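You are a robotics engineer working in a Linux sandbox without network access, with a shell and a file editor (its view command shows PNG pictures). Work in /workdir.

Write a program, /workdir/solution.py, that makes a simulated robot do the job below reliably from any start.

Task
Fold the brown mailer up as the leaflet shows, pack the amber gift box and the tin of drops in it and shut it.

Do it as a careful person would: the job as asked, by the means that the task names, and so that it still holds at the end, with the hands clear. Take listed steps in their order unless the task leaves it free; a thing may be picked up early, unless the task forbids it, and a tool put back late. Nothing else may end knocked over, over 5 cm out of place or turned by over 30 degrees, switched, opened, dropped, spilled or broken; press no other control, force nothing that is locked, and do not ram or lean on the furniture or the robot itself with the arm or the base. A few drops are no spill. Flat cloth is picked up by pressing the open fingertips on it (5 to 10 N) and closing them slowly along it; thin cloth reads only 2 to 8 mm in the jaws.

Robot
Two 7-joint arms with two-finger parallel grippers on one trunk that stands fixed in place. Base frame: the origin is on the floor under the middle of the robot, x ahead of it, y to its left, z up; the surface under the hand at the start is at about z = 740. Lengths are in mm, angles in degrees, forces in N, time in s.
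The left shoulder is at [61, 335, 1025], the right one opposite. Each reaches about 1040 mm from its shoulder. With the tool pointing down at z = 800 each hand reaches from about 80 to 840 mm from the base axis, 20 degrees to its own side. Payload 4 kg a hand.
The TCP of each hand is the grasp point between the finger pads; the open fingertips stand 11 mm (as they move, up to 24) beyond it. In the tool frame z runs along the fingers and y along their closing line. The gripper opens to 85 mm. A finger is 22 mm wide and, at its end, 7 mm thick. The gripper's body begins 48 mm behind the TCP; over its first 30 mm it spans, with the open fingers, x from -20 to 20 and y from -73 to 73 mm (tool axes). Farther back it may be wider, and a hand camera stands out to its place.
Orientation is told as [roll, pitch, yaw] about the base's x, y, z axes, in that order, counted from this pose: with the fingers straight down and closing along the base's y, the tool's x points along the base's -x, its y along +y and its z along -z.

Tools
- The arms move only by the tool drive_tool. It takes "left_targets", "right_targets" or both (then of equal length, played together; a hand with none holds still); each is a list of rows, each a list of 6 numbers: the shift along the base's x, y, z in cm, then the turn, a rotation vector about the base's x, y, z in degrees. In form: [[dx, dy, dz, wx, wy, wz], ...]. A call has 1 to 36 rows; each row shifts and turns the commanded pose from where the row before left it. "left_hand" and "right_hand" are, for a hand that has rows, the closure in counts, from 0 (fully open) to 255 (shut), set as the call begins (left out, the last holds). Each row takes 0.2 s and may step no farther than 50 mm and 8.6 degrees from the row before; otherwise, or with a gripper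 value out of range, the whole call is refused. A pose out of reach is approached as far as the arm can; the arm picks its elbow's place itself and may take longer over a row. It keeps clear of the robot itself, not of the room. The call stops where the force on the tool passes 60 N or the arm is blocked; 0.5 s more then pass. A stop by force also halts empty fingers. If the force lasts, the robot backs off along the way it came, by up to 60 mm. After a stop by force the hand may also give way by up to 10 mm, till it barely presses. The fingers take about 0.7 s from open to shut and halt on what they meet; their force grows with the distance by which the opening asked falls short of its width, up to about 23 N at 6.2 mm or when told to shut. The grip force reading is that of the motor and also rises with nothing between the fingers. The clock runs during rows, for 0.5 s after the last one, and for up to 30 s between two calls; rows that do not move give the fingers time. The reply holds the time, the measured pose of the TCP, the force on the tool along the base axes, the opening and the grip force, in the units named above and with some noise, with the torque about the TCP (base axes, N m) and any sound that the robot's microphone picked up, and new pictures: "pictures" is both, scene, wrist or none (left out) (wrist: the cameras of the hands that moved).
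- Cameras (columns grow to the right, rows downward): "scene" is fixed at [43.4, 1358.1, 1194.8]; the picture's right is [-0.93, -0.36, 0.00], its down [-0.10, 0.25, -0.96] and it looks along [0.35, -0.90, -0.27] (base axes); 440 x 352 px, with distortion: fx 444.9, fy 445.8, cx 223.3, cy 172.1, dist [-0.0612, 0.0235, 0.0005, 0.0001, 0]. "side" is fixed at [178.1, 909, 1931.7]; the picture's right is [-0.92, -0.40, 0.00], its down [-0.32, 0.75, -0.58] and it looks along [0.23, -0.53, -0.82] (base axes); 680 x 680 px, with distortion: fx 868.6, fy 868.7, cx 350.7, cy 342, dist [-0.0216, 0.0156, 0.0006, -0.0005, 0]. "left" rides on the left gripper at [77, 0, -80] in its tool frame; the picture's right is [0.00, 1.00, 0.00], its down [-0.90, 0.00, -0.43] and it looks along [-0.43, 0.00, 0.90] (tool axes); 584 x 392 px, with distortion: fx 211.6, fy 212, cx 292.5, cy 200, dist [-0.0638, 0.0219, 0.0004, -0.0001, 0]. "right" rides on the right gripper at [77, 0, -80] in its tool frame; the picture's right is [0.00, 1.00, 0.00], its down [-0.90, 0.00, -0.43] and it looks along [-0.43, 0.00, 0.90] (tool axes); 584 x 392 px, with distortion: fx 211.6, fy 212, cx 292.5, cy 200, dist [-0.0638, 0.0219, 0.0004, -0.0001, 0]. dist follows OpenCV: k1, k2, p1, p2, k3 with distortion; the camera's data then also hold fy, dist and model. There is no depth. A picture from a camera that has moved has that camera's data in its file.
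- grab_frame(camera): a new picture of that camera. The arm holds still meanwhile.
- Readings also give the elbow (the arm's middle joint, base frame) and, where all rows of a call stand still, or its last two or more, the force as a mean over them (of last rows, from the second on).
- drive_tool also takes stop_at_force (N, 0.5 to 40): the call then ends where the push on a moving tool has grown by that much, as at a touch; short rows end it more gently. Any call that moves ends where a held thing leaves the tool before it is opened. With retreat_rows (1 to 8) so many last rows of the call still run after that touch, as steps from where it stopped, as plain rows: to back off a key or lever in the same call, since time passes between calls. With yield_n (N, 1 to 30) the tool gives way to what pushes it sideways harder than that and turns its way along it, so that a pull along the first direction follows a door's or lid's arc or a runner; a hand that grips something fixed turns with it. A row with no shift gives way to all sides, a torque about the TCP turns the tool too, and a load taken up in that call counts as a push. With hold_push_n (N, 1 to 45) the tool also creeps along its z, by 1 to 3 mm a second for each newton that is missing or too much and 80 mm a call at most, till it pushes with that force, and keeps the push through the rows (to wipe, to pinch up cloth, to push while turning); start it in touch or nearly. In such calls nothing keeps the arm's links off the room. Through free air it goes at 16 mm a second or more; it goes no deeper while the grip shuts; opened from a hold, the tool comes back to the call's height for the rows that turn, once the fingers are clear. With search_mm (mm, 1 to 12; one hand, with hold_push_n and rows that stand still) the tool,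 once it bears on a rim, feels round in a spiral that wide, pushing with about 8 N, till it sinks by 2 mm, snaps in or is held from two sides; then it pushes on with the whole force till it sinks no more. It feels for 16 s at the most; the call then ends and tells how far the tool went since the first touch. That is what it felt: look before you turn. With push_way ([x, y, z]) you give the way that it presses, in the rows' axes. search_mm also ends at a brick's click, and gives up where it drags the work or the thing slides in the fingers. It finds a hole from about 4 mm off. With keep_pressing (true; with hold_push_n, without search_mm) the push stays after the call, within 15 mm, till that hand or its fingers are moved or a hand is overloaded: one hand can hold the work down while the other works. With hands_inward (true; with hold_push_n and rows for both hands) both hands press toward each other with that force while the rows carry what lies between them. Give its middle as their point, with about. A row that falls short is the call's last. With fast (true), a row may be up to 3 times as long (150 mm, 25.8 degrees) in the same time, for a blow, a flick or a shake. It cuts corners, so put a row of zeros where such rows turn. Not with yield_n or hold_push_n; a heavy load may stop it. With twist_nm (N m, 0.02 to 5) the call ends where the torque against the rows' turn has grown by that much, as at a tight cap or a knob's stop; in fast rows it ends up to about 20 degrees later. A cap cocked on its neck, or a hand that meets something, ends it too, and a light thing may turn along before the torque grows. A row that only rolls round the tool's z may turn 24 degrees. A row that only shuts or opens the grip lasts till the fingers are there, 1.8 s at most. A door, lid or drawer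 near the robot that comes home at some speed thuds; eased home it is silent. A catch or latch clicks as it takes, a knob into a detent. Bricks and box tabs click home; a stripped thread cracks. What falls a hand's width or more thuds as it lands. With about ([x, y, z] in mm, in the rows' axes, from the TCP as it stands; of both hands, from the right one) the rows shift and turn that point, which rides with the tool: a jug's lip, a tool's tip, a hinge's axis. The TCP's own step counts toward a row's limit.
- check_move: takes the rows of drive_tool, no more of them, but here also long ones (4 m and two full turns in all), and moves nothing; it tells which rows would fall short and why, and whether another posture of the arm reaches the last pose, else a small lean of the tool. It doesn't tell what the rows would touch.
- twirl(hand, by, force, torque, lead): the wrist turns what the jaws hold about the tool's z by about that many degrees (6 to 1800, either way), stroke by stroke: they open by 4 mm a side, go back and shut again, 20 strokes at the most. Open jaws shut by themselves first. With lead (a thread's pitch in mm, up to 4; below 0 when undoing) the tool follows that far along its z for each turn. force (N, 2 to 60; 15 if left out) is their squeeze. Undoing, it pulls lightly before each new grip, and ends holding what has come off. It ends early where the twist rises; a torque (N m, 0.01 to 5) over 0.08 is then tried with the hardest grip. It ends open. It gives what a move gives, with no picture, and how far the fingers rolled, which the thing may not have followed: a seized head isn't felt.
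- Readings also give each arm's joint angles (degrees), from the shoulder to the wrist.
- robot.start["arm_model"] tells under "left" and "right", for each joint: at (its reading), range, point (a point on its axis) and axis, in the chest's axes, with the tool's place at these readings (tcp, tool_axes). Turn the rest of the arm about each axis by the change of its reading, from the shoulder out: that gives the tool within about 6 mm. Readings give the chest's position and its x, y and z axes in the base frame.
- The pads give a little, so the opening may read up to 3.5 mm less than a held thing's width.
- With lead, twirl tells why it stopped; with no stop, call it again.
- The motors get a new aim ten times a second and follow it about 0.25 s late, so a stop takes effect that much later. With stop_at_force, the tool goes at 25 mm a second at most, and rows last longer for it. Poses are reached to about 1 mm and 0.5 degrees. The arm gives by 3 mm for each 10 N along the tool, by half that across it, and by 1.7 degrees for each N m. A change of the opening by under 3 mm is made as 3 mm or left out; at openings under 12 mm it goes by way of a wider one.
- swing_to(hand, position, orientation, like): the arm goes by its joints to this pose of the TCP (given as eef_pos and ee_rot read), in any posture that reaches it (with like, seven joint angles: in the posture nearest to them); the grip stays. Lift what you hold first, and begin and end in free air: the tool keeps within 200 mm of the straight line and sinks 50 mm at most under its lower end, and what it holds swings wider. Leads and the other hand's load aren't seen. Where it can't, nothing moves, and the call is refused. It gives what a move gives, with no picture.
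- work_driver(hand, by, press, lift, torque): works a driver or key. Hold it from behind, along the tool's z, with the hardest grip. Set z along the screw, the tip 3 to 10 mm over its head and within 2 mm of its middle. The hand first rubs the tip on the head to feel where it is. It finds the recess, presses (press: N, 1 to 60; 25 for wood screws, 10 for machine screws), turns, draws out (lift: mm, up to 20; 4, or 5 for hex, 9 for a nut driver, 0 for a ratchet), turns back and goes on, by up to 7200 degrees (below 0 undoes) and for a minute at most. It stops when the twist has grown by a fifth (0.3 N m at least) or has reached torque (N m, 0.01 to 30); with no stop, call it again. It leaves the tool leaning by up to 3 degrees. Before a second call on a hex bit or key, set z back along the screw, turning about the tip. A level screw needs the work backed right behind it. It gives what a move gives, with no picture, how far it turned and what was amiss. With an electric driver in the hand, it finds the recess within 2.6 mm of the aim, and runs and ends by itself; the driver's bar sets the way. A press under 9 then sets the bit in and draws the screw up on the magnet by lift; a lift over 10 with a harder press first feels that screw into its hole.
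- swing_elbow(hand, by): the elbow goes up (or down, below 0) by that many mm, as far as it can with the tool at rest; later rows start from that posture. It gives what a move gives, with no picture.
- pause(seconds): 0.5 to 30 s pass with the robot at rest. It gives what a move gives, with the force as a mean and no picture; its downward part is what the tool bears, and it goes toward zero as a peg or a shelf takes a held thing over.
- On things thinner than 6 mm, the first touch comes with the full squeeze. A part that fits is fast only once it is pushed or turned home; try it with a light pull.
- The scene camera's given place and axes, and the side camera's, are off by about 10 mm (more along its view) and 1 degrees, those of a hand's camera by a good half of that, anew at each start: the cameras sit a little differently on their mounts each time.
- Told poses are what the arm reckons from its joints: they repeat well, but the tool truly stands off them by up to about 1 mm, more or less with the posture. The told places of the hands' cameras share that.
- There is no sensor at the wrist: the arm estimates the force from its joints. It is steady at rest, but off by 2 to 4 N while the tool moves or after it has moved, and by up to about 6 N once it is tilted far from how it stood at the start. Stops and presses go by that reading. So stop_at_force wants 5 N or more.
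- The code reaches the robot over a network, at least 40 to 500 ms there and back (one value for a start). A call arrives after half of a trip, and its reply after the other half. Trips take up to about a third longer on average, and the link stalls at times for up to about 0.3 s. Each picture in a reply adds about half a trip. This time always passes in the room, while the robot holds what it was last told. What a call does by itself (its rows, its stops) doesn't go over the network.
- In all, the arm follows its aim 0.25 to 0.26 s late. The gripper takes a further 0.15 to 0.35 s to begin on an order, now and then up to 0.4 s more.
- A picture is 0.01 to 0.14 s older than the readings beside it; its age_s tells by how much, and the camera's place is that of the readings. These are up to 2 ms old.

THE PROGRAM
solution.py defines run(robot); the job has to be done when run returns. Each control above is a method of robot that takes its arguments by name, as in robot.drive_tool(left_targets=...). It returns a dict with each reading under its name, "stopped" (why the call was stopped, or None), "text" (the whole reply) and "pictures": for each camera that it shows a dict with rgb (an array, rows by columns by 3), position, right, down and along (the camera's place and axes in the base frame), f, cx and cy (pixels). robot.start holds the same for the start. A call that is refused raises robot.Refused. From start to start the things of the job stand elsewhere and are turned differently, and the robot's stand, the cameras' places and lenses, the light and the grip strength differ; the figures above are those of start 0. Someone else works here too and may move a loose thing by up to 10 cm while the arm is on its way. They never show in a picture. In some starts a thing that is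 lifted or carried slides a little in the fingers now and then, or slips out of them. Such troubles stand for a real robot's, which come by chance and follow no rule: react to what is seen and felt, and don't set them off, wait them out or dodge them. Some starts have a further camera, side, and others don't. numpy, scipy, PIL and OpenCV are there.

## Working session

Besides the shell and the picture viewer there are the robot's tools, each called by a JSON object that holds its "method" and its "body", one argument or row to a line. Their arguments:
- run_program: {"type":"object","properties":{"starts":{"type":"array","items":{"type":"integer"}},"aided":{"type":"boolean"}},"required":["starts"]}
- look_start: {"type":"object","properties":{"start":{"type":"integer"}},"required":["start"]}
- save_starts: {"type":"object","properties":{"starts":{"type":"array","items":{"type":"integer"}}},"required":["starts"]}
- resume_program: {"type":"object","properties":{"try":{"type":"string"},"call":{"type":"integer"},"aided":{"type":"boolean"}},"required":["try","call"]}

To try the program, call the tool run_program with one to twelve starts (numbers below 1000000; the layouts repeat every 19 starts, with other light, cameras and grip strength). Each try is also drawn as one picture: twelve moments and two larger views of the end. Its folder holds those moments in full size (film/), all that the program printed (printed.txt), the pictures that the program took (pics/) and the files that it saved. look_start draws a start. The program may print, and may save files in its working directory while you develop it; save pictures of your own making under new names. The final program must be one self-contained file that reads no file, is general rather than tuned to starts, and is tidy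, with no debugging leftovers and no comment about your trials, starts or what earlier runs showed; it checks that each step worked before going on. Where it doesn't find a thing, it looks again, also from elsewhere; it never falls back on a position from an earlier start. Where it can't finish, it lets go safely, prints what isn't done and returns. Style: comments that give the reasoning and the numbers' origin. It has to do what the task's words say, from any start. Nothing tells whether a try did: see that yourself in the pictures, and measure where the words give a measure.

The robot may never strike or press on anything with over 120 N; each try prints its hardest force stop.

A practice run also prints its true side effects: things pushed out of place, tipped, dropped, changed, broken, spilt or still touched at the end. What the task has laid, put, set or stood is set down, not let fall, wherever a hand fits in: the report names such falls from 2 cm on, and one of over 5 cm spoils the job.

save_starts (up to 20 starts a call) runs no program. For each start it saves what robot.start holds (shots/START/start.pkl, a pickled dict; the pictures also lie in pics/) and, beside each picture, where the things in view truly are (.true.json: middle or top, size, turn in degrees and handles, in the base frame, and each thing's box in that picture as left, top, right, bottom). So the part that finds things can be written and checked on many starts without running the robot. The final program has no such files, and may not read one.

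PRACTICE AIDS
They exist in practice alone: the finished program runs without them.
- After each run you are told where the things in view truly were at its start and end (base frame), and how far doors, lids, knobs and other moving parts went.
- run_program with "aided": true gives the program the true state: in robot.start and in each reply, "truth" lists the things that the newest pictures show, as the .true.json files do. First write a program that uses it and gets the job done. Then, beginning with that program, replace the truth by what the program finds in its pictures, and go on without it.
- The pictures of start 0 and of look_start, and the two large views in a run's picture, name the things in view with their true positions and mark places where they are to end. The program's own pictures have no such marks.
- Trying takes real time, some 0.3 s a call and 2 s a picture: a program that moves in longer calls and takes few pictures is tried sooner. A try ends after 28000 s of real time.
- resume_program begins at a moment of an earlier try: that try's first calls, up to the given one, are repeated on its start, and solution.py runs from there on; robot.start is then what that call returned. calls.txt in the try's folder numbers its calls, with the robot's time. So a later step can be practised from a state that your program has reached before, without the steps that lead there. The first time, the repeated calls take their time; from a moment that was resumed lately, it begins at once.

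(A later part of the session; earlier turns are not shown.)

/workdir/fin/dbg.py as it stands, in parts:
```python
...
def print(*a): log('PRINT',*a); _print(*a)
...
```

```bash
cd /workdir; cp solution.py fin/sol032.py; cp fin/prog.py fin/prog032.py; cut -c1-200 runs/032_start38/log.txt | sed 's/np.float64//g'
```

```text
=== step 0 finding the blank call 0
1 [8] survey:693/swing @480,166,32   w85.2/85.2
2 [16] survey:693/swing    w85.2/85.2
3 [17] survey:698    w85.2/85.2
4 [20] survey:698    w85.2/85.2
5 [22] survey:698    w85.2/85.2
   SPOT amb True 0.85 [483. 559. 231.] ([483.0, 561.0, 751.0], 50.0) cpu2.9
   SPOT tin True 0.96 [ 532. -178.    0.] ([533.0, -177.0, 750.0], 60.0) cpu0.2
ROOM {'near': (180.0), 'right': (-545.0), 'left': (745.0), 'far': (760.0)} 45.0 [array([ 0.1, -0.6,  0.1, -3.8, -1.8,  0.9,  0.2]), array([-0.2,  0.9, -0.1,  5.
=== step 1 laying it square call 5
   SPOT amb True 0.85 [483. 559. 231.] ([483.0, 561.0, 751.0], 50.0) cpu0.3
   SPOT tin True 0.96 [ 532. -178.    0.] ([533.0, -177.0, 750.0], 60.0) cpu0.0
   SPOT tin True 0.96 [ 532. -178.    0.] ([533.0, -177.0, 750.0], 60.0) cpu0.0
6 [29] pick:779    w85.2/85.2
7 [34] pick:780/swing    w85.2/85.2
8 [35] pick:784    w85.2/85.2
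   SPOT tin True 0.98 [ 533. -177.    0.] ([533.0, -177.0, 750.0], 60.0) cpu0.0
9 [36] pick:784    w85.2/85.2
   SPOT tin True 0.97 [ 533. -176.    0.] ([533.0, -177.0, 750.0], 60.0) cpu0.0
10 [37] pick:789    w85.2/85.2
11 [40] pick:790    w85.2/85.2
12 [42] pick:792    w85.2/54.0
13 [44] stand_aside:832    w85.2/54.0
14 [45] set_down:802    w85.2/54.0
15 [46] set_down:804    w85.2/54.0
16 [48] set_down:806    w85.2/62.7
17 [50] set_down:807    w85.2/62.7
18 [52] make_room:836    w85.2/62.7
   SEE True [ 0.1 -1.7  0. ] cpu0.0
19 [56] drag:938    w0.0/0.0
20 [57] drag:939    w0.0/0.0
21 [58] drag:941    w0.0/0.0
22 [60] drag:943 @420,51,6  R10 w0.0/0.0
23 [62] drag:944    w0.0/0.0
24 [65] square_up:952    w0.0/0.0
   SEE True [-0.3 -1.5 -0.2] cpu0.1
25 [67] drag:938    w0.0/0.0
26 [68] drag:939    w0.0/0.0
27 [70] drag:941   L12 R11 w0.0/0.0
28 [71] drag:943 @415,46,0  L13 R9 w0.0/0.0
29 [72] drag:944    w0.0/0.0
30 [74] square_up:952    w0.0/0.0
   SEE True [-0.6 -1.7  0.3] cpu0.1
=== step 2 front and back walls call 30
31 [78] hold_down:615    w0.0/0.0
32 [79] hold_down:616   R14 w0.0/0.0
33 [81] hold_down:617   R32 w0.0/0.0
34 [83] lift_lid:973   R32 w0.0/0.0
35 [84] lift_lid:974   R32 w0.0/0.0
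36 [85] lift_lid:975   R32 w0.0/0.0
37 [87] lift_lid:976   R32 w0.0/0.0
38 [91] lift_lid:977   R32 w0.0/0.0
39 [91] lift_lid:979/grab_    w-1.0/-1.0
   SEE True [-1.2 -0.4 -0. ] ?B=1(-0) cpu0.1
40 [94] lift_lid:973   R32 w0.0/0.0
41 [95] lift_lid:974   R32 w0.0/0.0
42 [96] lift_lid:975   R32 w0.0/0.0
43 [99] lift_lid:976   R32 w0.0/0.0
44 [102] lift_lid:977   R32 w0.0/0.0
45 [102] lift_lid:979/grab_    w-1.0/-1.0
   SEE True [-1.3 -0.2  0. ] ?B=1(-0) cpu0.1
46 [105] lift_lid:973   R32 w0.0/0.0
47 [107] lift_lid:974   R32 w0.0/0.0
48 [108] lift_lid:975   R32 w0.0/0.0
49 [110] lift_lid:976  lid=6 R32 w0.0/0.0
50 [113] lift_lid:977   R32 w0.0/0.0
51 [113] lift_lid:979/grab_    w-1.0/-1.0
   SEE True [-1.3  0.1  0.1] ?B=1(-0) cpu0.1
52 [115] fold_back_wall:998   R32 w0.0/0.0
53 [118] fold_back_wall:999/swing   R32 w0.0/0.0
54 [120] fold_back_wall:1000   R32 w0.0/0.0
55 [121] fold_back_wall:1001 @413,47,-4  R30 w0.0/0.0
56 [126] fold_back_wall:1002 @415,46,-7 B=21 R30 w0.0/0.0
57 [128] fold_back_wall:1004    w0.0/0.0
58 [130] hold_down:615    w0.0/0.0
59 [131] hold_down:616   R18 w0.0/0.0
60 [133] hold_down:617   R34 w0.0/0.0
61 [138] fold_back_wall:1006   R37 w0.0/0.0
62 [141] fold_back_wall:1009   R37 w0.0/0.0
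63 [148] fold_back_wall:1010/pause   R37 w0.0/0.0
64 [155] fold_back_wall:1011   R36 w0.0/0.0
65 [156] fold_back_wall:1013    w0.0/0.0
66 [157] fold_until:741    w0.0/0.0 STOP stopped in row 3 (right hand): the arm was blocked; the commanded pose is now the measured one
67 [160] let_go:633    w0.0/0.0
68 [161] let_go:633    w0.0/0.0 STOP stopped in row 4 (right hand): the arm was blocked (upper arm on something outside); the commanded pose is now the measured one
PRINT while letting go: stopped in row 4 (right hand): the arm was blocked (upper arm on something outside); the commanded pose is now the measured one
PRINT Stopped: stopped in row 3 (right hand): the arm was blocked; the commanded pose is now the measured one.
```

```bash
cd /workdir; grep -n -A40 'step 2' runs/032_start53/log.txt | cut -c1-260 | head -60; grep ROOM runs/032*/log.txt | sed 's/np.float64//g; s/array//g' | cut -c1-130
```

```text
55:=== step 2 front and back walls call 41
56-42 [84] hold_down:615    w0.0/0.0
57-43 [85] hold_down:616   R14 w0.0/0.0
58-44 [86] hold_down:617   R32 w0.0/0.0
59-45 [88] lift_lid:973   R32 w0.0/0.0
60-46 [89] lift_lid:974   R31 w0.0/0.0
61-47 [90] lift_lid:975   L15 R34 w0.0/0.0
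62-48 [92] lift_lid:976  lid=6 R31 w0.0/0.0
63-49 [96] lift_lid:977   R31 w0.0/0.0
64-50 [96] lift_lid:979/grab_    w-1.0/-1.0
65-   SEE True [-0.6  1.2  0.4] ?B=1(-0) cpu0.1
66-51 [97] fold_back_wall:998   R32 w0.0/0.0
67-52 [102] fold_back_wall:999/swing   R31 w0.0/0.0
68-53 [104] fold_back_wall:1000   R32 w0.0/0.0
69-54 [105] fold_back_wall:1001 @443,46,-6  R29 w0.0/0.0
70-55 [110] fold_back_wall:1002 @446,46,-9 B=22 lid=10 R29 w0.0/0.0
71-56 [111] fold_back_wall:1004    w0.0/0.0
72-57 [113] hold_down:615    w0.0/0.0
73-58 [114] hold_down:616   R17 w0.0/0.0
74-59 [116] hold_down:617   R36 w0.0/0.0
75-60 [121] fold_back_wall:1006   R36 w0.0/0.0
76-61 [124] fold_back_wall:1009   R36 w0.0/0.0
77-62 [132] fold_back_wall:1010/pause   R36 w0.0/0.0
78-63 [138] fold_back_wall:1011   R36 w0.0/0.0
79-64 [139] fold_back_wall:1013    w0.0/0.0
80-65 [140] fold_until:741    w0.0/0.0
81-   SEE True [-0.4 -0.8  0.7] ?B=24(22) RBe=-5(0) cpu0.2
82-66 [144] hold_down:615    w0.0/0.0
83-67 [145] hold_down:616   R14 w0.0/0.0
84-68 [147] hold_down:617   R31 w0.0/0.0
85-69 [149] fold_back_wall:998   R31 w0.0/0.0
86-  REFUSED swing_to fold_back_wall:999 it found no way there; nothing moved
87-  REFUSED swing_to fold_back_wall:999 it found no way there; nothing moved
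88-  REFUSED swing_to fold_back_wall:999 it found no way there; nothing moved
89-PRINT folding the back wall: the left arm found no way to its pose
90-70 [152] let_go:633   R31 w0.0/0.0
91-71 [154] let_go:633    w0.0/0.0
92-72 [157] fold_until:741    w0.0/0.0
93-   SEE True [-0.7 -0.5  0.6] ?B=21(21) cpu0.2
94-73 [160] hold_down:615    w0.0/0.0
95-74 [162] hold_down:616   R11 w0.0/0.0
runs/032_start38/log.txt:ROOM {'near': (180.0), 'right': (-545.0), 'left': (745.0), 'far': (760.0)} 45.0 [([ 0.1, -0.6,  0.1, -3.8
runs/032_start40/log.txt:ROOM {'near': (285.0), 'right': (-595.0), 'left': (690.0), 'far': (925.0)} 45.0 [([-0. ,  0.4,  0.1, -7.2
runs/032_start46/log.txt:ROOM {'near': (235.0), 'right': (-545.0), 'left': (745.0), 'far': (775.0)} 45.0 [([ 0.1, -0.4,  0.9, -2.7
runs/032_start49/log.txt:ROOM {'near': (185.0), 'right': (-745.0), 'left': (540.0), 'far': (750.0)} 45.0 [([ 0.1,  0.4, -0.1, -0.5
runs/032_start52/log.txt:ROOM {'near': (180.0), 'right': (-745.0), 'left': (550.0), 'far': (735.0)} 45.0 [([-0.1,  0.8,  0.1,  4. 
runs/032_start53/log.txt:ROOM {'near': (335.0), 'right': (-750.0), 'left': (545.0), 'far': (900.0)} 45.0 [([ 0.1,  0.7,  0.3,  6.2
```

```bash
cd /workdir; awk -F'|' '{print $1,$2,$7,$8,$9,$10}' runs/032_start38/jl.txt | sed -n '2,8p;17,31p;54,70p'; python3 - <<'EOF'
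import glob,ast
for f in sorted(glob.glob('/workdir/runs/032*/jl.txt')):
    R=[l.strip().split('|') for l in open(f)]; o=[];last=None
    for r in R:
        y=ast.literal_eval(r[7])[1]
        if y<-450 and y!=last: o.append('%s:%s:%d'%(r[0],r[1],y))
        last=y
    print(f[-14:-7],*o)
EOF
```

```text
2 survey:693 [47, 6, 28, 109, -2, 56, -8] [96, -301, 1443] [420, -200, 1010] [0, 10, -170]
3 survey:698 [47, 6, 28, 109, -1, 56, -8] [96, -301, 1443] [420, -200, 1010] [0, 10, -170]
4 survey:698 [-15, 26, -21, 85, -11, 68, 85] [237, -383, 1403] [540, -230, 1010] [0, 20, -95]
5 survey:698 [-16, 14, -40, 88, 9, 82, 136] [148, -363, 1435] [430, -230, 1080] [0, 0, -20]
6 pick:779 [-8, 26, -38, 87, 17, 73, 128] [242, -362, 1403] [491, -199, 1000] [0, 0, -20]
7 pick:780 [11, 36, -22, 81, 24, 73, 51] [303, -287, 1366] [532, -178, 937] [0, -12, -90]
8 pick:784 [12, 38, -22, 82, 25, 71, 50] [310, -285, 1360] [533, -178, 917] [0, -12, -90]
17 set_down:807 [-12, 39, -21, 93, 31, 55, 66] [313, -391, 1355] [549, -385, 857] [0, -12, -90]
18 make_room:836 [10, 37, -46, 74, 26, 80, 105] [309, -293, 1362] [480, -38, 999] [0, 0, -20]
19 drag:938 [16, 59, -33, 63, 31, 66, 81] [405, -235, 1247] [592, -13, 814] [0, 0, -50]
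20 drag:939 [17, 61, -32, 65, 32, 62, 80] [414, -230, 1230] [591, -13, 776] [0, 0, -50]
21 drag:941 [17, 62, -32, 65, 32, 61, 80] [416, -229, 1225] [592, -13, 767] [0, 0, -50]
22 drag:943 [5, 40, -28, 119, 39, 28, 68] [329, -313, 1348] [405, -168, 767] [1, 0, -50]
23 drag:944 [1, 36, -34, 118, 34, 35, 72] [305, -333, 1367] [401, -171, 804] [0, 0, -50]
24 square_up:952 [-21, 30, -72, 98, 30, 74, 102] [250, -414, 1391] [409, -153, 1001] [0, 0, -20]
25 drag:938 [-7, 43, -47, 109, 43, 47, 67] [342, -373, 1334] [441, -162, 814] [0, 0, -50]
26 drag:939 [-4, 47, -43, 110, 47, 42, 63] [363, -361, 1316] [442, -162, 776] [0, 0, -50]
27 drag:941 [-4, 48, -41, 111, 49, 41, 62] [367, -356, 1312] [442, -162, 766] [0, 0, -50]
28 drag:943 [-2, 44, -40, 118, 51, 35, 56] [350, -348, 1329] [404, -167, 767] [1, 0, -50]
29 drag:944 [-6, 40, -45, 117, 45, 41, 62] [328, -365, 1347] [401, -168, 804] [0, 0, -50]
30 square_up:952 [-23, 40, -85, 97, 40, 81, 92] [298, -445, 1353] [410, -155, 999] [0, 0, -20]
31 hold_down:615 [7, 64, -66, 98, 66, 53, 86] [434, -294, 1214] [416, 56, 783] [12, 0, 0]
57 fold_back_wall:1004 [6, 62, -67, 98, 64, 53, 87] [428, -299, 1227] [415, 56, 800] [12, 0, 0]
58 hold_down:615 [-27, 60, -70, 120, 69, 46, 100] [379, -504, 1237] [413, -159, 782] [14, 0, 0]
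59 hold_down:616 [-26, 62, -67, 120, 72, 44, 98] [386, -500, 1229] [414, -159, 766] [14, 0, 0]
60 hold_down:617 [-26, 62, -67, 120, 72, 44, 98] [386, -501, 1230] [414, -159, 766] [14, 0, 0]
61 fold_back_wall:1006 [-26, 62, -67, 120, 72, 44, 98] [386, -501, 1230] [414, -159, 766] [14, 0, 0]
62 fold_back_wall:1009 [-26, 62, -67, 120, 72, 44, 98] [386, -501, 1230] [414, -159, 766] [14, 0, 0]
63 fold_back_wall:1010 [-26, 62, -67, 120, 72, 44, 98] [386, -501, 1230] [414, -159, 766] [14, 0, 0]
64 fold_back_wall:1011 [-26, 62, -67, 120, 72, 44, 98] [386, -501, 1230] [414, -159, 766] [14, 0, 0]
65 fold_back_wall:1013 [-29, 58, -73, 119, 63, 48, 103] [364, -508, 1256] [413, -159, 812] [14, 0, 0]
66 fold_until:741 [-34, 51, -86, 113, 50, 60, 110] [322, -521, 1293] [413, -158, 906] [14, 0, 0]
67 let_go:633 [-34, 51, -86, 113, 50, 60, 110] [322, -521, 1293] [413, -158, 907] [14, 0, 0]
68 let_go:633 [-35, 50, -90, 111, 46, 63, 112] [313, -522, 1301] [409, -156, 933] [14, 0, 2]
start38 58:hold_down:615:-504 59:hold_down:616:-500 60:hold_down:617:-501 65:fold_back_wall:1013:-508 66:fold_until:741:-521 68:let_go:633:-522
start40 121:fold_front_wall:1035:-463 217:fold_side:1139:-452 294:fold_wing:1218:-471 331:shut_lid:1288:-464 332:shut_lid:1290:-463
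start46 103:fold_front_wall:1035:-469 199:fold_side:1139:-453 291:fold_wing:1218:-472
start49 87:fold_front_wall:1035:-459 236:pick:784:-459 237:pick:789:-462 238:pick:790:-459 248:pick:779:-487 287:fold_wing:1218:-467
start52 69:fold_front_wall:1035:-473 165:fold_side:1139:-453 208:pick:780:-453 209:pick:784:-458 210:pick:784:-477 211:pick:789:-480 212:pick:790:-482 246:fold_wing:1218:-471 283:shut_lid:1288:-463
start53
```

```bash
cd /workdir; for s in 40 46 49 52; do echo == $s; grep -n 'SEE\|CRUTCH\|PRINT\|STOP\|REFUSED\|reach\|INSIDE\|=== step' runs/032_start$s/log.txt | grep -v 'SEE True \[[^]]*\] cpu' | sed 's/ cpu.*//; s/^[0-9]*: *//' | cut -c1-150; done
```

```text
== 40
=== step 0 finding the blank call 0
=== step 1 laying it square call 5
=== step 2 front and back walls call 57
SEE True [-0.1  1.2  0.1] ?B=2(-0)
SEE True [-0.5  0.1  0.4] ?B=24(22)
SEE True [-0.3 -0.3  0.1] ?B=92(92)
SEE True [2.1 0.7 0.8] RBe=-20(-14)
SEE True [ 0.3 -0.6  0.2] ?F=3(0) RFe=-6(1)
SEE True [1.2 3.5 0.3] RFe=-6(1)
SEE True [ 0.5 -0.4 -0.4] ?F=85(84)
=== step 3 ears call 135
SEE True [ 0.1 -0.8 -0.3] ?LFe=87(82) ?LBe=82(82)
SEE True [-0.3 -0.9 -0.4] ?RFe=87(83) ?RBe=82(82)
=== step 4 side walls call 165
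191 [475] fold_side:1149  Li=58  w32.8/2.9 STOP stopped in row 3 (left hand): the held thing left the tool; the commanded pose is now the measured one
=== step 5 packing the gift box call 240
INSIDE amb 0.80 [ 37.  11. 183.] [35. 10.  1.]
=== step 6 packing the tin call 254
INSIDE tin 0.97 [37. 18.  1.] [  37.   19. -177.]
=== step 7 wings call 268
SEE True [ 0.5 -0.5 -0.4] ?Lw=84(86)
SEE True [ 0.7 -1.1 -0.4] ?Rw=87(86)
=== step 8 shutting the lid call 306
SEE True [ 0.1 -1.1 -0.2] ?lid=91(91) ?tuck=89(89)
SEE True [-1.1 -1.  -0.1] ?lid=91(91)
PRINT done
== 46
=== step 0 finding the blank call 0
=== step 1 laying it square call 5
=== step 2 front and back walls call 39
SEE True [-0.5  2.2  0.3] ?B=1(-0)
SEE True [-0.1  0.3 -0.3] ?B=23(22)
SEE True [-0.   0.8 -0.1] ?B=91(92)
SEE True [-0.2  0.8  0.2] B=87(92)
SEE True [6.1 4.9 1.8] LBe=-21(-15) RBe=-20(-15)
CRUTCH
SEE True [0.2 0.8 0.5] ?F=-0(0)
SEE True [3.2 7.2 0.5] LBe=-21(-15)
CRUTCH
SEE True [-0.   0.7 -0.4] ?F=87(86)
=== step 3 ears call 117
SEE True [ 0.   0.4 -0.4] ?LFe=87(83) ?LBe=81(82)
SEE True [-0.5  0.1 -0.4] ?RFe=87(83) ?RBe=84(82)
=== step 4 side walls call 147
173 [467] fold_side:1149  Li=56  w34.0/2.8 STOP stopped in row 3 (left hand): the held thing left the tool; the commanded pose is now the measured one
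SEE True [-0.2  1.3 -0.3] RFe=87(82)
210 [542] fold_side:1149  Ri=55  w2.8/34.4 STOP stopped in row 3 (right hand): the held thing left the tool; the commanded pose is now the measured on
=== step 5 packing the gift box call 223
229 [581] pick:790    w85.2/0.0 STOP stopped in row 1 (left hand): the force on the tool changed by as much as was asked; the commanded pose now lies 
PRINT packing the amber gift box: stopped in row 1 (left hand): the force on the tool changed by as much as was asked; the commanded pose now lies on 
INSIDE amb 0.00 None [363.  63. -24.]
INSIDE amb 0.84 [38. 13. -1.] [ 37.  11. 179.]
=== step 6 packing the tin call 251
INSIDE tin 0.97 [37. 18.  1.] [ 36.  20. 153.]
=== step 7 wings call 265
SEE True [ 0.1  0.9 -0.1] ?Lw=82(86)
SEE True [-0.2  0.7 -0.1] ?Rw=88(86)
=== step 8 shutting the lid call 303
SEE True [0.5 1.  0.1] ?lid=91(91) ?tuck=89(89)
SEE True [-0.  -0.7  0.2] ?lid=91(91)
PRINT done
== 49
=== step 0 finding the blank call 0
=== step 1 laying it square call 5
=== step 2 front and back walls call 17
SEE True [ 0.8  1.8 -0. ] ?B=2(-0)
SEE True [ 1.9 -0.1  0.5] ?B=22(20)
SEE True [0.7 0.2 0.4] ?B=91(93)
SEE True [-0.1  0.2  0.4] B=86(93)
SEE True [ 1.5  0.1 -0.1] B=85(93)
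SEE True [ 1.5  0.4 -0.2] ?F=1(0) LFe=-6(0) RFe=-6(1)
SEE True [2.2 8.2 0.4] RFe=-6(1)
CRUTCH
SEE True [ 1.3  0.3 -0.1] ?F=87(87)
=== step 3 ears call 101
SEE True [-0.8  1.9 -0. ] ?LFe=87(82) ?LBe=88(82)
SEE True [ 1.5  2.3 -0. ] LFe=87(82) LBe=88(82) ?RFe=87(84) ?RBe=89(82) Rw=5(-1)
=== step 4 side walls call 131
193 [558] fold_side:1149  Ri=56  w2.7/32.8 STOP stopped in row 3 (right hand): the held thing left the tool; the commanded pose is now the measured on
=== step 5 packing the gift box call 215
INSIDE amb 0.80 [34. 11.  2.] [  34.   11. -179.]
=== step 6 packing the tin call 232
240 [666] carry_in:866    w85.2/49.1 STOP stopped in row 6 (right hand): the held thing left the tool; the commanded pose is now the measured one
PRINT packing the tin of drops: stopped in row 6 (right hand): the held thing left the tool; the commanded pose is now the measured one
INSIDE tin 0.00 None [437. -95. 174.]
INSIDE tin 0.97 [34. 22. -0.] [ 34.  20. -97.]
=== step 7 wings call 261
SEE True [ 0.8 -0.   0. ] ?Lw=85(86)
SEE True [ 0.9  0.7 -0.1] ?Rw=96(86)
=== step 8 shutting the lid call 299
SEE True [1.1 0.5 0. ] ?lid=91(91) ?tuck=89(89)
SEE True [-1.6 -1.5 -0.1] ?lid=91(91)
PRINT done
== 52
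=== step 0 finding the blank call 0
=== step 1 laying it square call 5
=== step 2 front and back walls call 17
SEE True [-0.7 -0.4 -0.3] ?B=2(-0)
SEE True [-0.9  0.8 -0.4] ?B=9(6)
SEE True [-1.  -0.3  0.1] ?B=92(92)
SEE True [4.1 2.2 1.9] RBe=-22(-15)
SEE True [-0.7 -1.5  0.3] ?F=0(0) LFe=-9(0)
SEE True [2.7 6.9 1. ] LBe=-21(-15)
CRUTCH
SEE True [-0.5 -0.3  0.5] ?F=87(86)
=== step 3 ears call 83
SEE True [-0.9 -0.9 -0.4] ?LFe=87(82) ?LBe=81(82)
SEE True [-0.5 -1.3 -0.3] ?RFe=87(84) ?RBe=80(82)
=== step 4 side walls call 113
139 [360] fold_side:1149  Li=56  w32.8/2.9 STOP stopped in row 3 (left hand): the held thing left the tool; the commanded pose is now the measured one
=== step 5 packing the gift box call 188
INSIDE amb 0.92 [ 37.   5. 181.] [34.  6.  0.]
=== step 6 packing the tin call 206
INSIDE tin 0.90 [41. 18. -1.] [  37.   20. -171.]
=== step 7 wings call 220
SEE True [-0.2 -1.3 -0.1] ?Lw=86(86)
SEE True [-0.8 -1.1  0.1] ?Rw=79(86)
=== step 8 shutting the lid call 258
SEE True [-1.6 -1.3  0.5] ?lid=91(91) ?tuck=89(89)
SEE True [-0.7 -2.3  0.6] ?lid=91(91)
PRINT done
```

View /workdir/runs/032_start46/film.png

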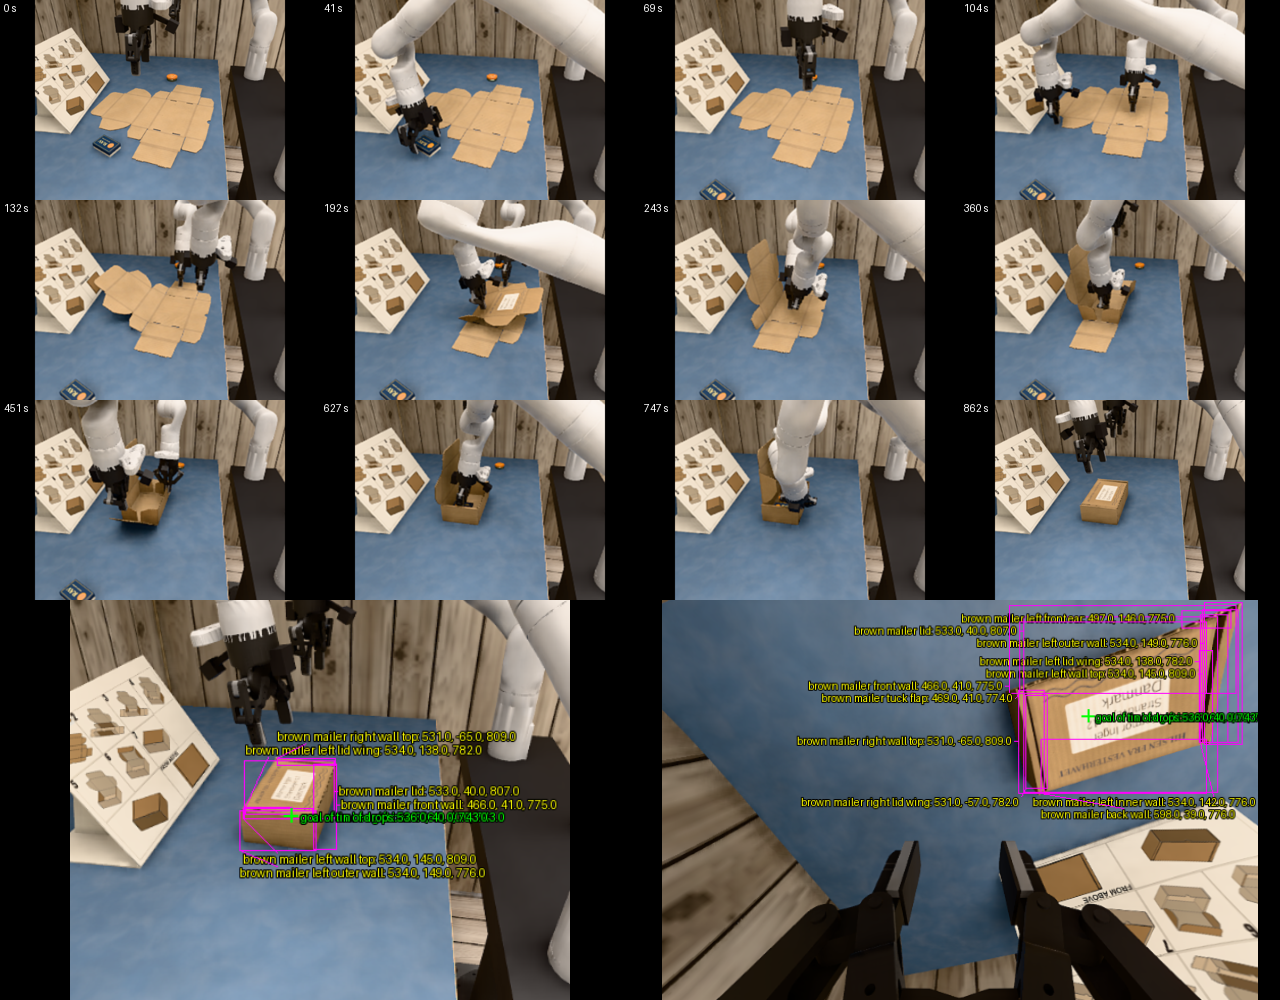

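```bash
cd /workdir; for s in 40 46 49 52; do echo == $s; sed -n '/step 2/,/step 3/p' runs/032_start$s/log.txt | grep 'lift_lid:97[567]\|SEE\|:100[0-2]\|:1006\|:1009' | head -16| sed 's/ w0.0.0.0//; s/ cpu.*//; s/fold_back_wall/fbw/' | cut -c1-100; done; sed -n '/step 5/,/step 6/p' runs/032_start46/log.txt | cut -c1-150 | head -24
```

```text
== 40
63 [126] lift_lid:975   R31
64 [128] lift_lid:976  lid=6 R32
65 [131] lift_lid:977   R31
   SEE True [-0.1  1.2  0.1] ?B=2(-0)
69 [136] fbw:1000   R31
70 [138] fbw:1001 @442,46,-5  R29
71 [142] fbw:1002 @444,45,-8 B=22 lid=9 R31
76 [152] fbw:1006   R36
77 [155] fbw:1009   R36
   SEE True [-0.5  0.1  0.4] ?B=24(22)
87 [186] fbw:1000   R31
88 [187] fbw:1001   R31
89 [192] fbw:1002 @446,46,-10  R31
94 [202] fbw:1006  lid=21 R36
95 [204] fbw:1009 @442,46,-9 B=142 lid=11 LBe=-7 RBe=-7 L30 R33
   SEE True [-0.3 -0.3  0.1] ?B=92(92)
== 46
45 [105] lift_lid:975   L10 R31
46 [107] lift_lid:976  lid=6 R31
47 [110] lift_lid:977   R31
   SEE True [-0.5  2.2  0.3] ?B=1(-0)
51 [116] fbw:1000   R31
52 [117] fbw:1001 @421,45,-5  R30
53 [122] fbw:1002 @422,44,-7 B=22 lid=8 R30
58 [132] fbw:1006   R35
59 [135] fbw:1009   R35
   SEE True [-0.1  0.3 -0.3] ?B=23(22)
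69 [165] fbw:1000   R32
70 [166] fbw:1001   R31
71 [171] fbw:1002 @424,45,-9 B=17 R30
76 [181] fbw:1006  lid=19 R35
77 [184] fbw:1009  B=141 lid=10 LBe=-6 RBe=-6 L30 R35
   SEE True [-0.   0.8 -0.1] ?B=91(92)
== 49
23 [63] lift_lid:975   R30
24 [65] lift_lid:976  lid=6 R29
25 [69] lift_lid:977   R29
   SEE True [ 0.8  1.8 -0. ] ?B=2(-0)
29 [76] fbw:1000   R29
30 [77] fbw:1001 @395,44,-6  R29
31 [82] fbw:1002 @396,44,-8 B=20 R30
36 [94] fbw:1006   R35
37 [97] fbw:1009   R35
   SEE True [ 1.9 -0.1  0.5] ?B=22(20)
47 [130] fbw:1000   R31
48 [132] fbw:1001   R31
49 [137] fbw:1002 @398,44,-10  R31
54 [149] fbw:1006  lid=20 R37
55 [152] fbw:1009  B=141 lid=10 LBe=-6 RBe=-6 L32 R36
   SEE True [0.7 0.2 0.4] ?B=91(93)
== 52
23 [51] lift_lid:975   L10 R32
24 [53] lift_lid:976  lid=4 R32
25 [56] lift_lid:977   R32
   SEE True [-0.7 -0.4 -0.3] ?B=2(-0)
29 [61] lift_lid:975   R31
30 [62] lift_lid:976  B=28 lid=22 Lw=10 R31
31 [66] lift_lid:977  B=6 lid=6 Lw=1 R32
   SEE True [-0.9  0.8 -0.4] ?B=9(6)
35 [72] fbw:1000   R31
36 [73] fbw:1001   R32
37 [78] fbw:1002 @386,46,-1 B=18 R30
42 [87] fbw:1006  lid=17 R35
43 [90] fbw:1009  B=142 lid=8 LBe=-7 RBe=-7 L32 R35
   SEE True [-1.  -0.3  0.1] ?B=92(92)
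   SEE True [-2.4 -1.2  0.3]
   SEE True [4.1 2.2 1.9] RBe=-22(-15)
=== step 5 packing the gift box call 223
   SPOT amb True 0.87 [601. 476. 156.] ([601.0, 475.0, 751.0], -24.0) cpu0.3
224 [567] pick:779  B=89  w85.2/0.0
225 [575] pick:780/swing    w85.2/0.0
226 [576] pick:784    w85.2/0.0
   SPOT amb True 0.92 [601. 475. 156.] ([601.0, 475.0, 751.0], -24.0) cpu0.2
227 [577] pick:784    w85.2/0.0
   SPOT amb True 0.84 [600. 475. 156.] ([601.0, 475.0, 751.0], -24.0) cpu0.2
228 [578] pick:789    w85.2/0.0
229 [581] pick:790    w85.2/0.0 STOP stopped in row 1 (left hand): the force on the tool changed by as much as was asked; the commanded pose now lies 
PRINT packing the amber gift box: stopped in row 1 (left hand): the force on the tool changed by as much as was asked; the commanded pose now lies on 
230 [582] let_go:632    w85.2/0.0
231 [584] let_go:633    w85.2/0.0
232 [586] let_go:633    w85.2/0.0
233 [588] pack:899    w85.2/0.0
234 [595] pack:899/swing    w85.2/0.0
235 [596] pack:899    w85.2/0.0
   SEE True [-0.1  1.1 -0.2] cpu0.1
236 [598] pack:881    w85.2/0.0
   INSIDE amb 0.00 None [363.  63. -24.]
237 [600] pack:892    w85.2/0.0
   SEE True [-0.1  0.9 -0.2] cpu0.1
   SPOT amb True 0.85 [598. 404. 156.] ([598.0, 402.0, 751.0], -25.0) cpu0.3
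238 [602] pick:779    w85.2/0.0
```

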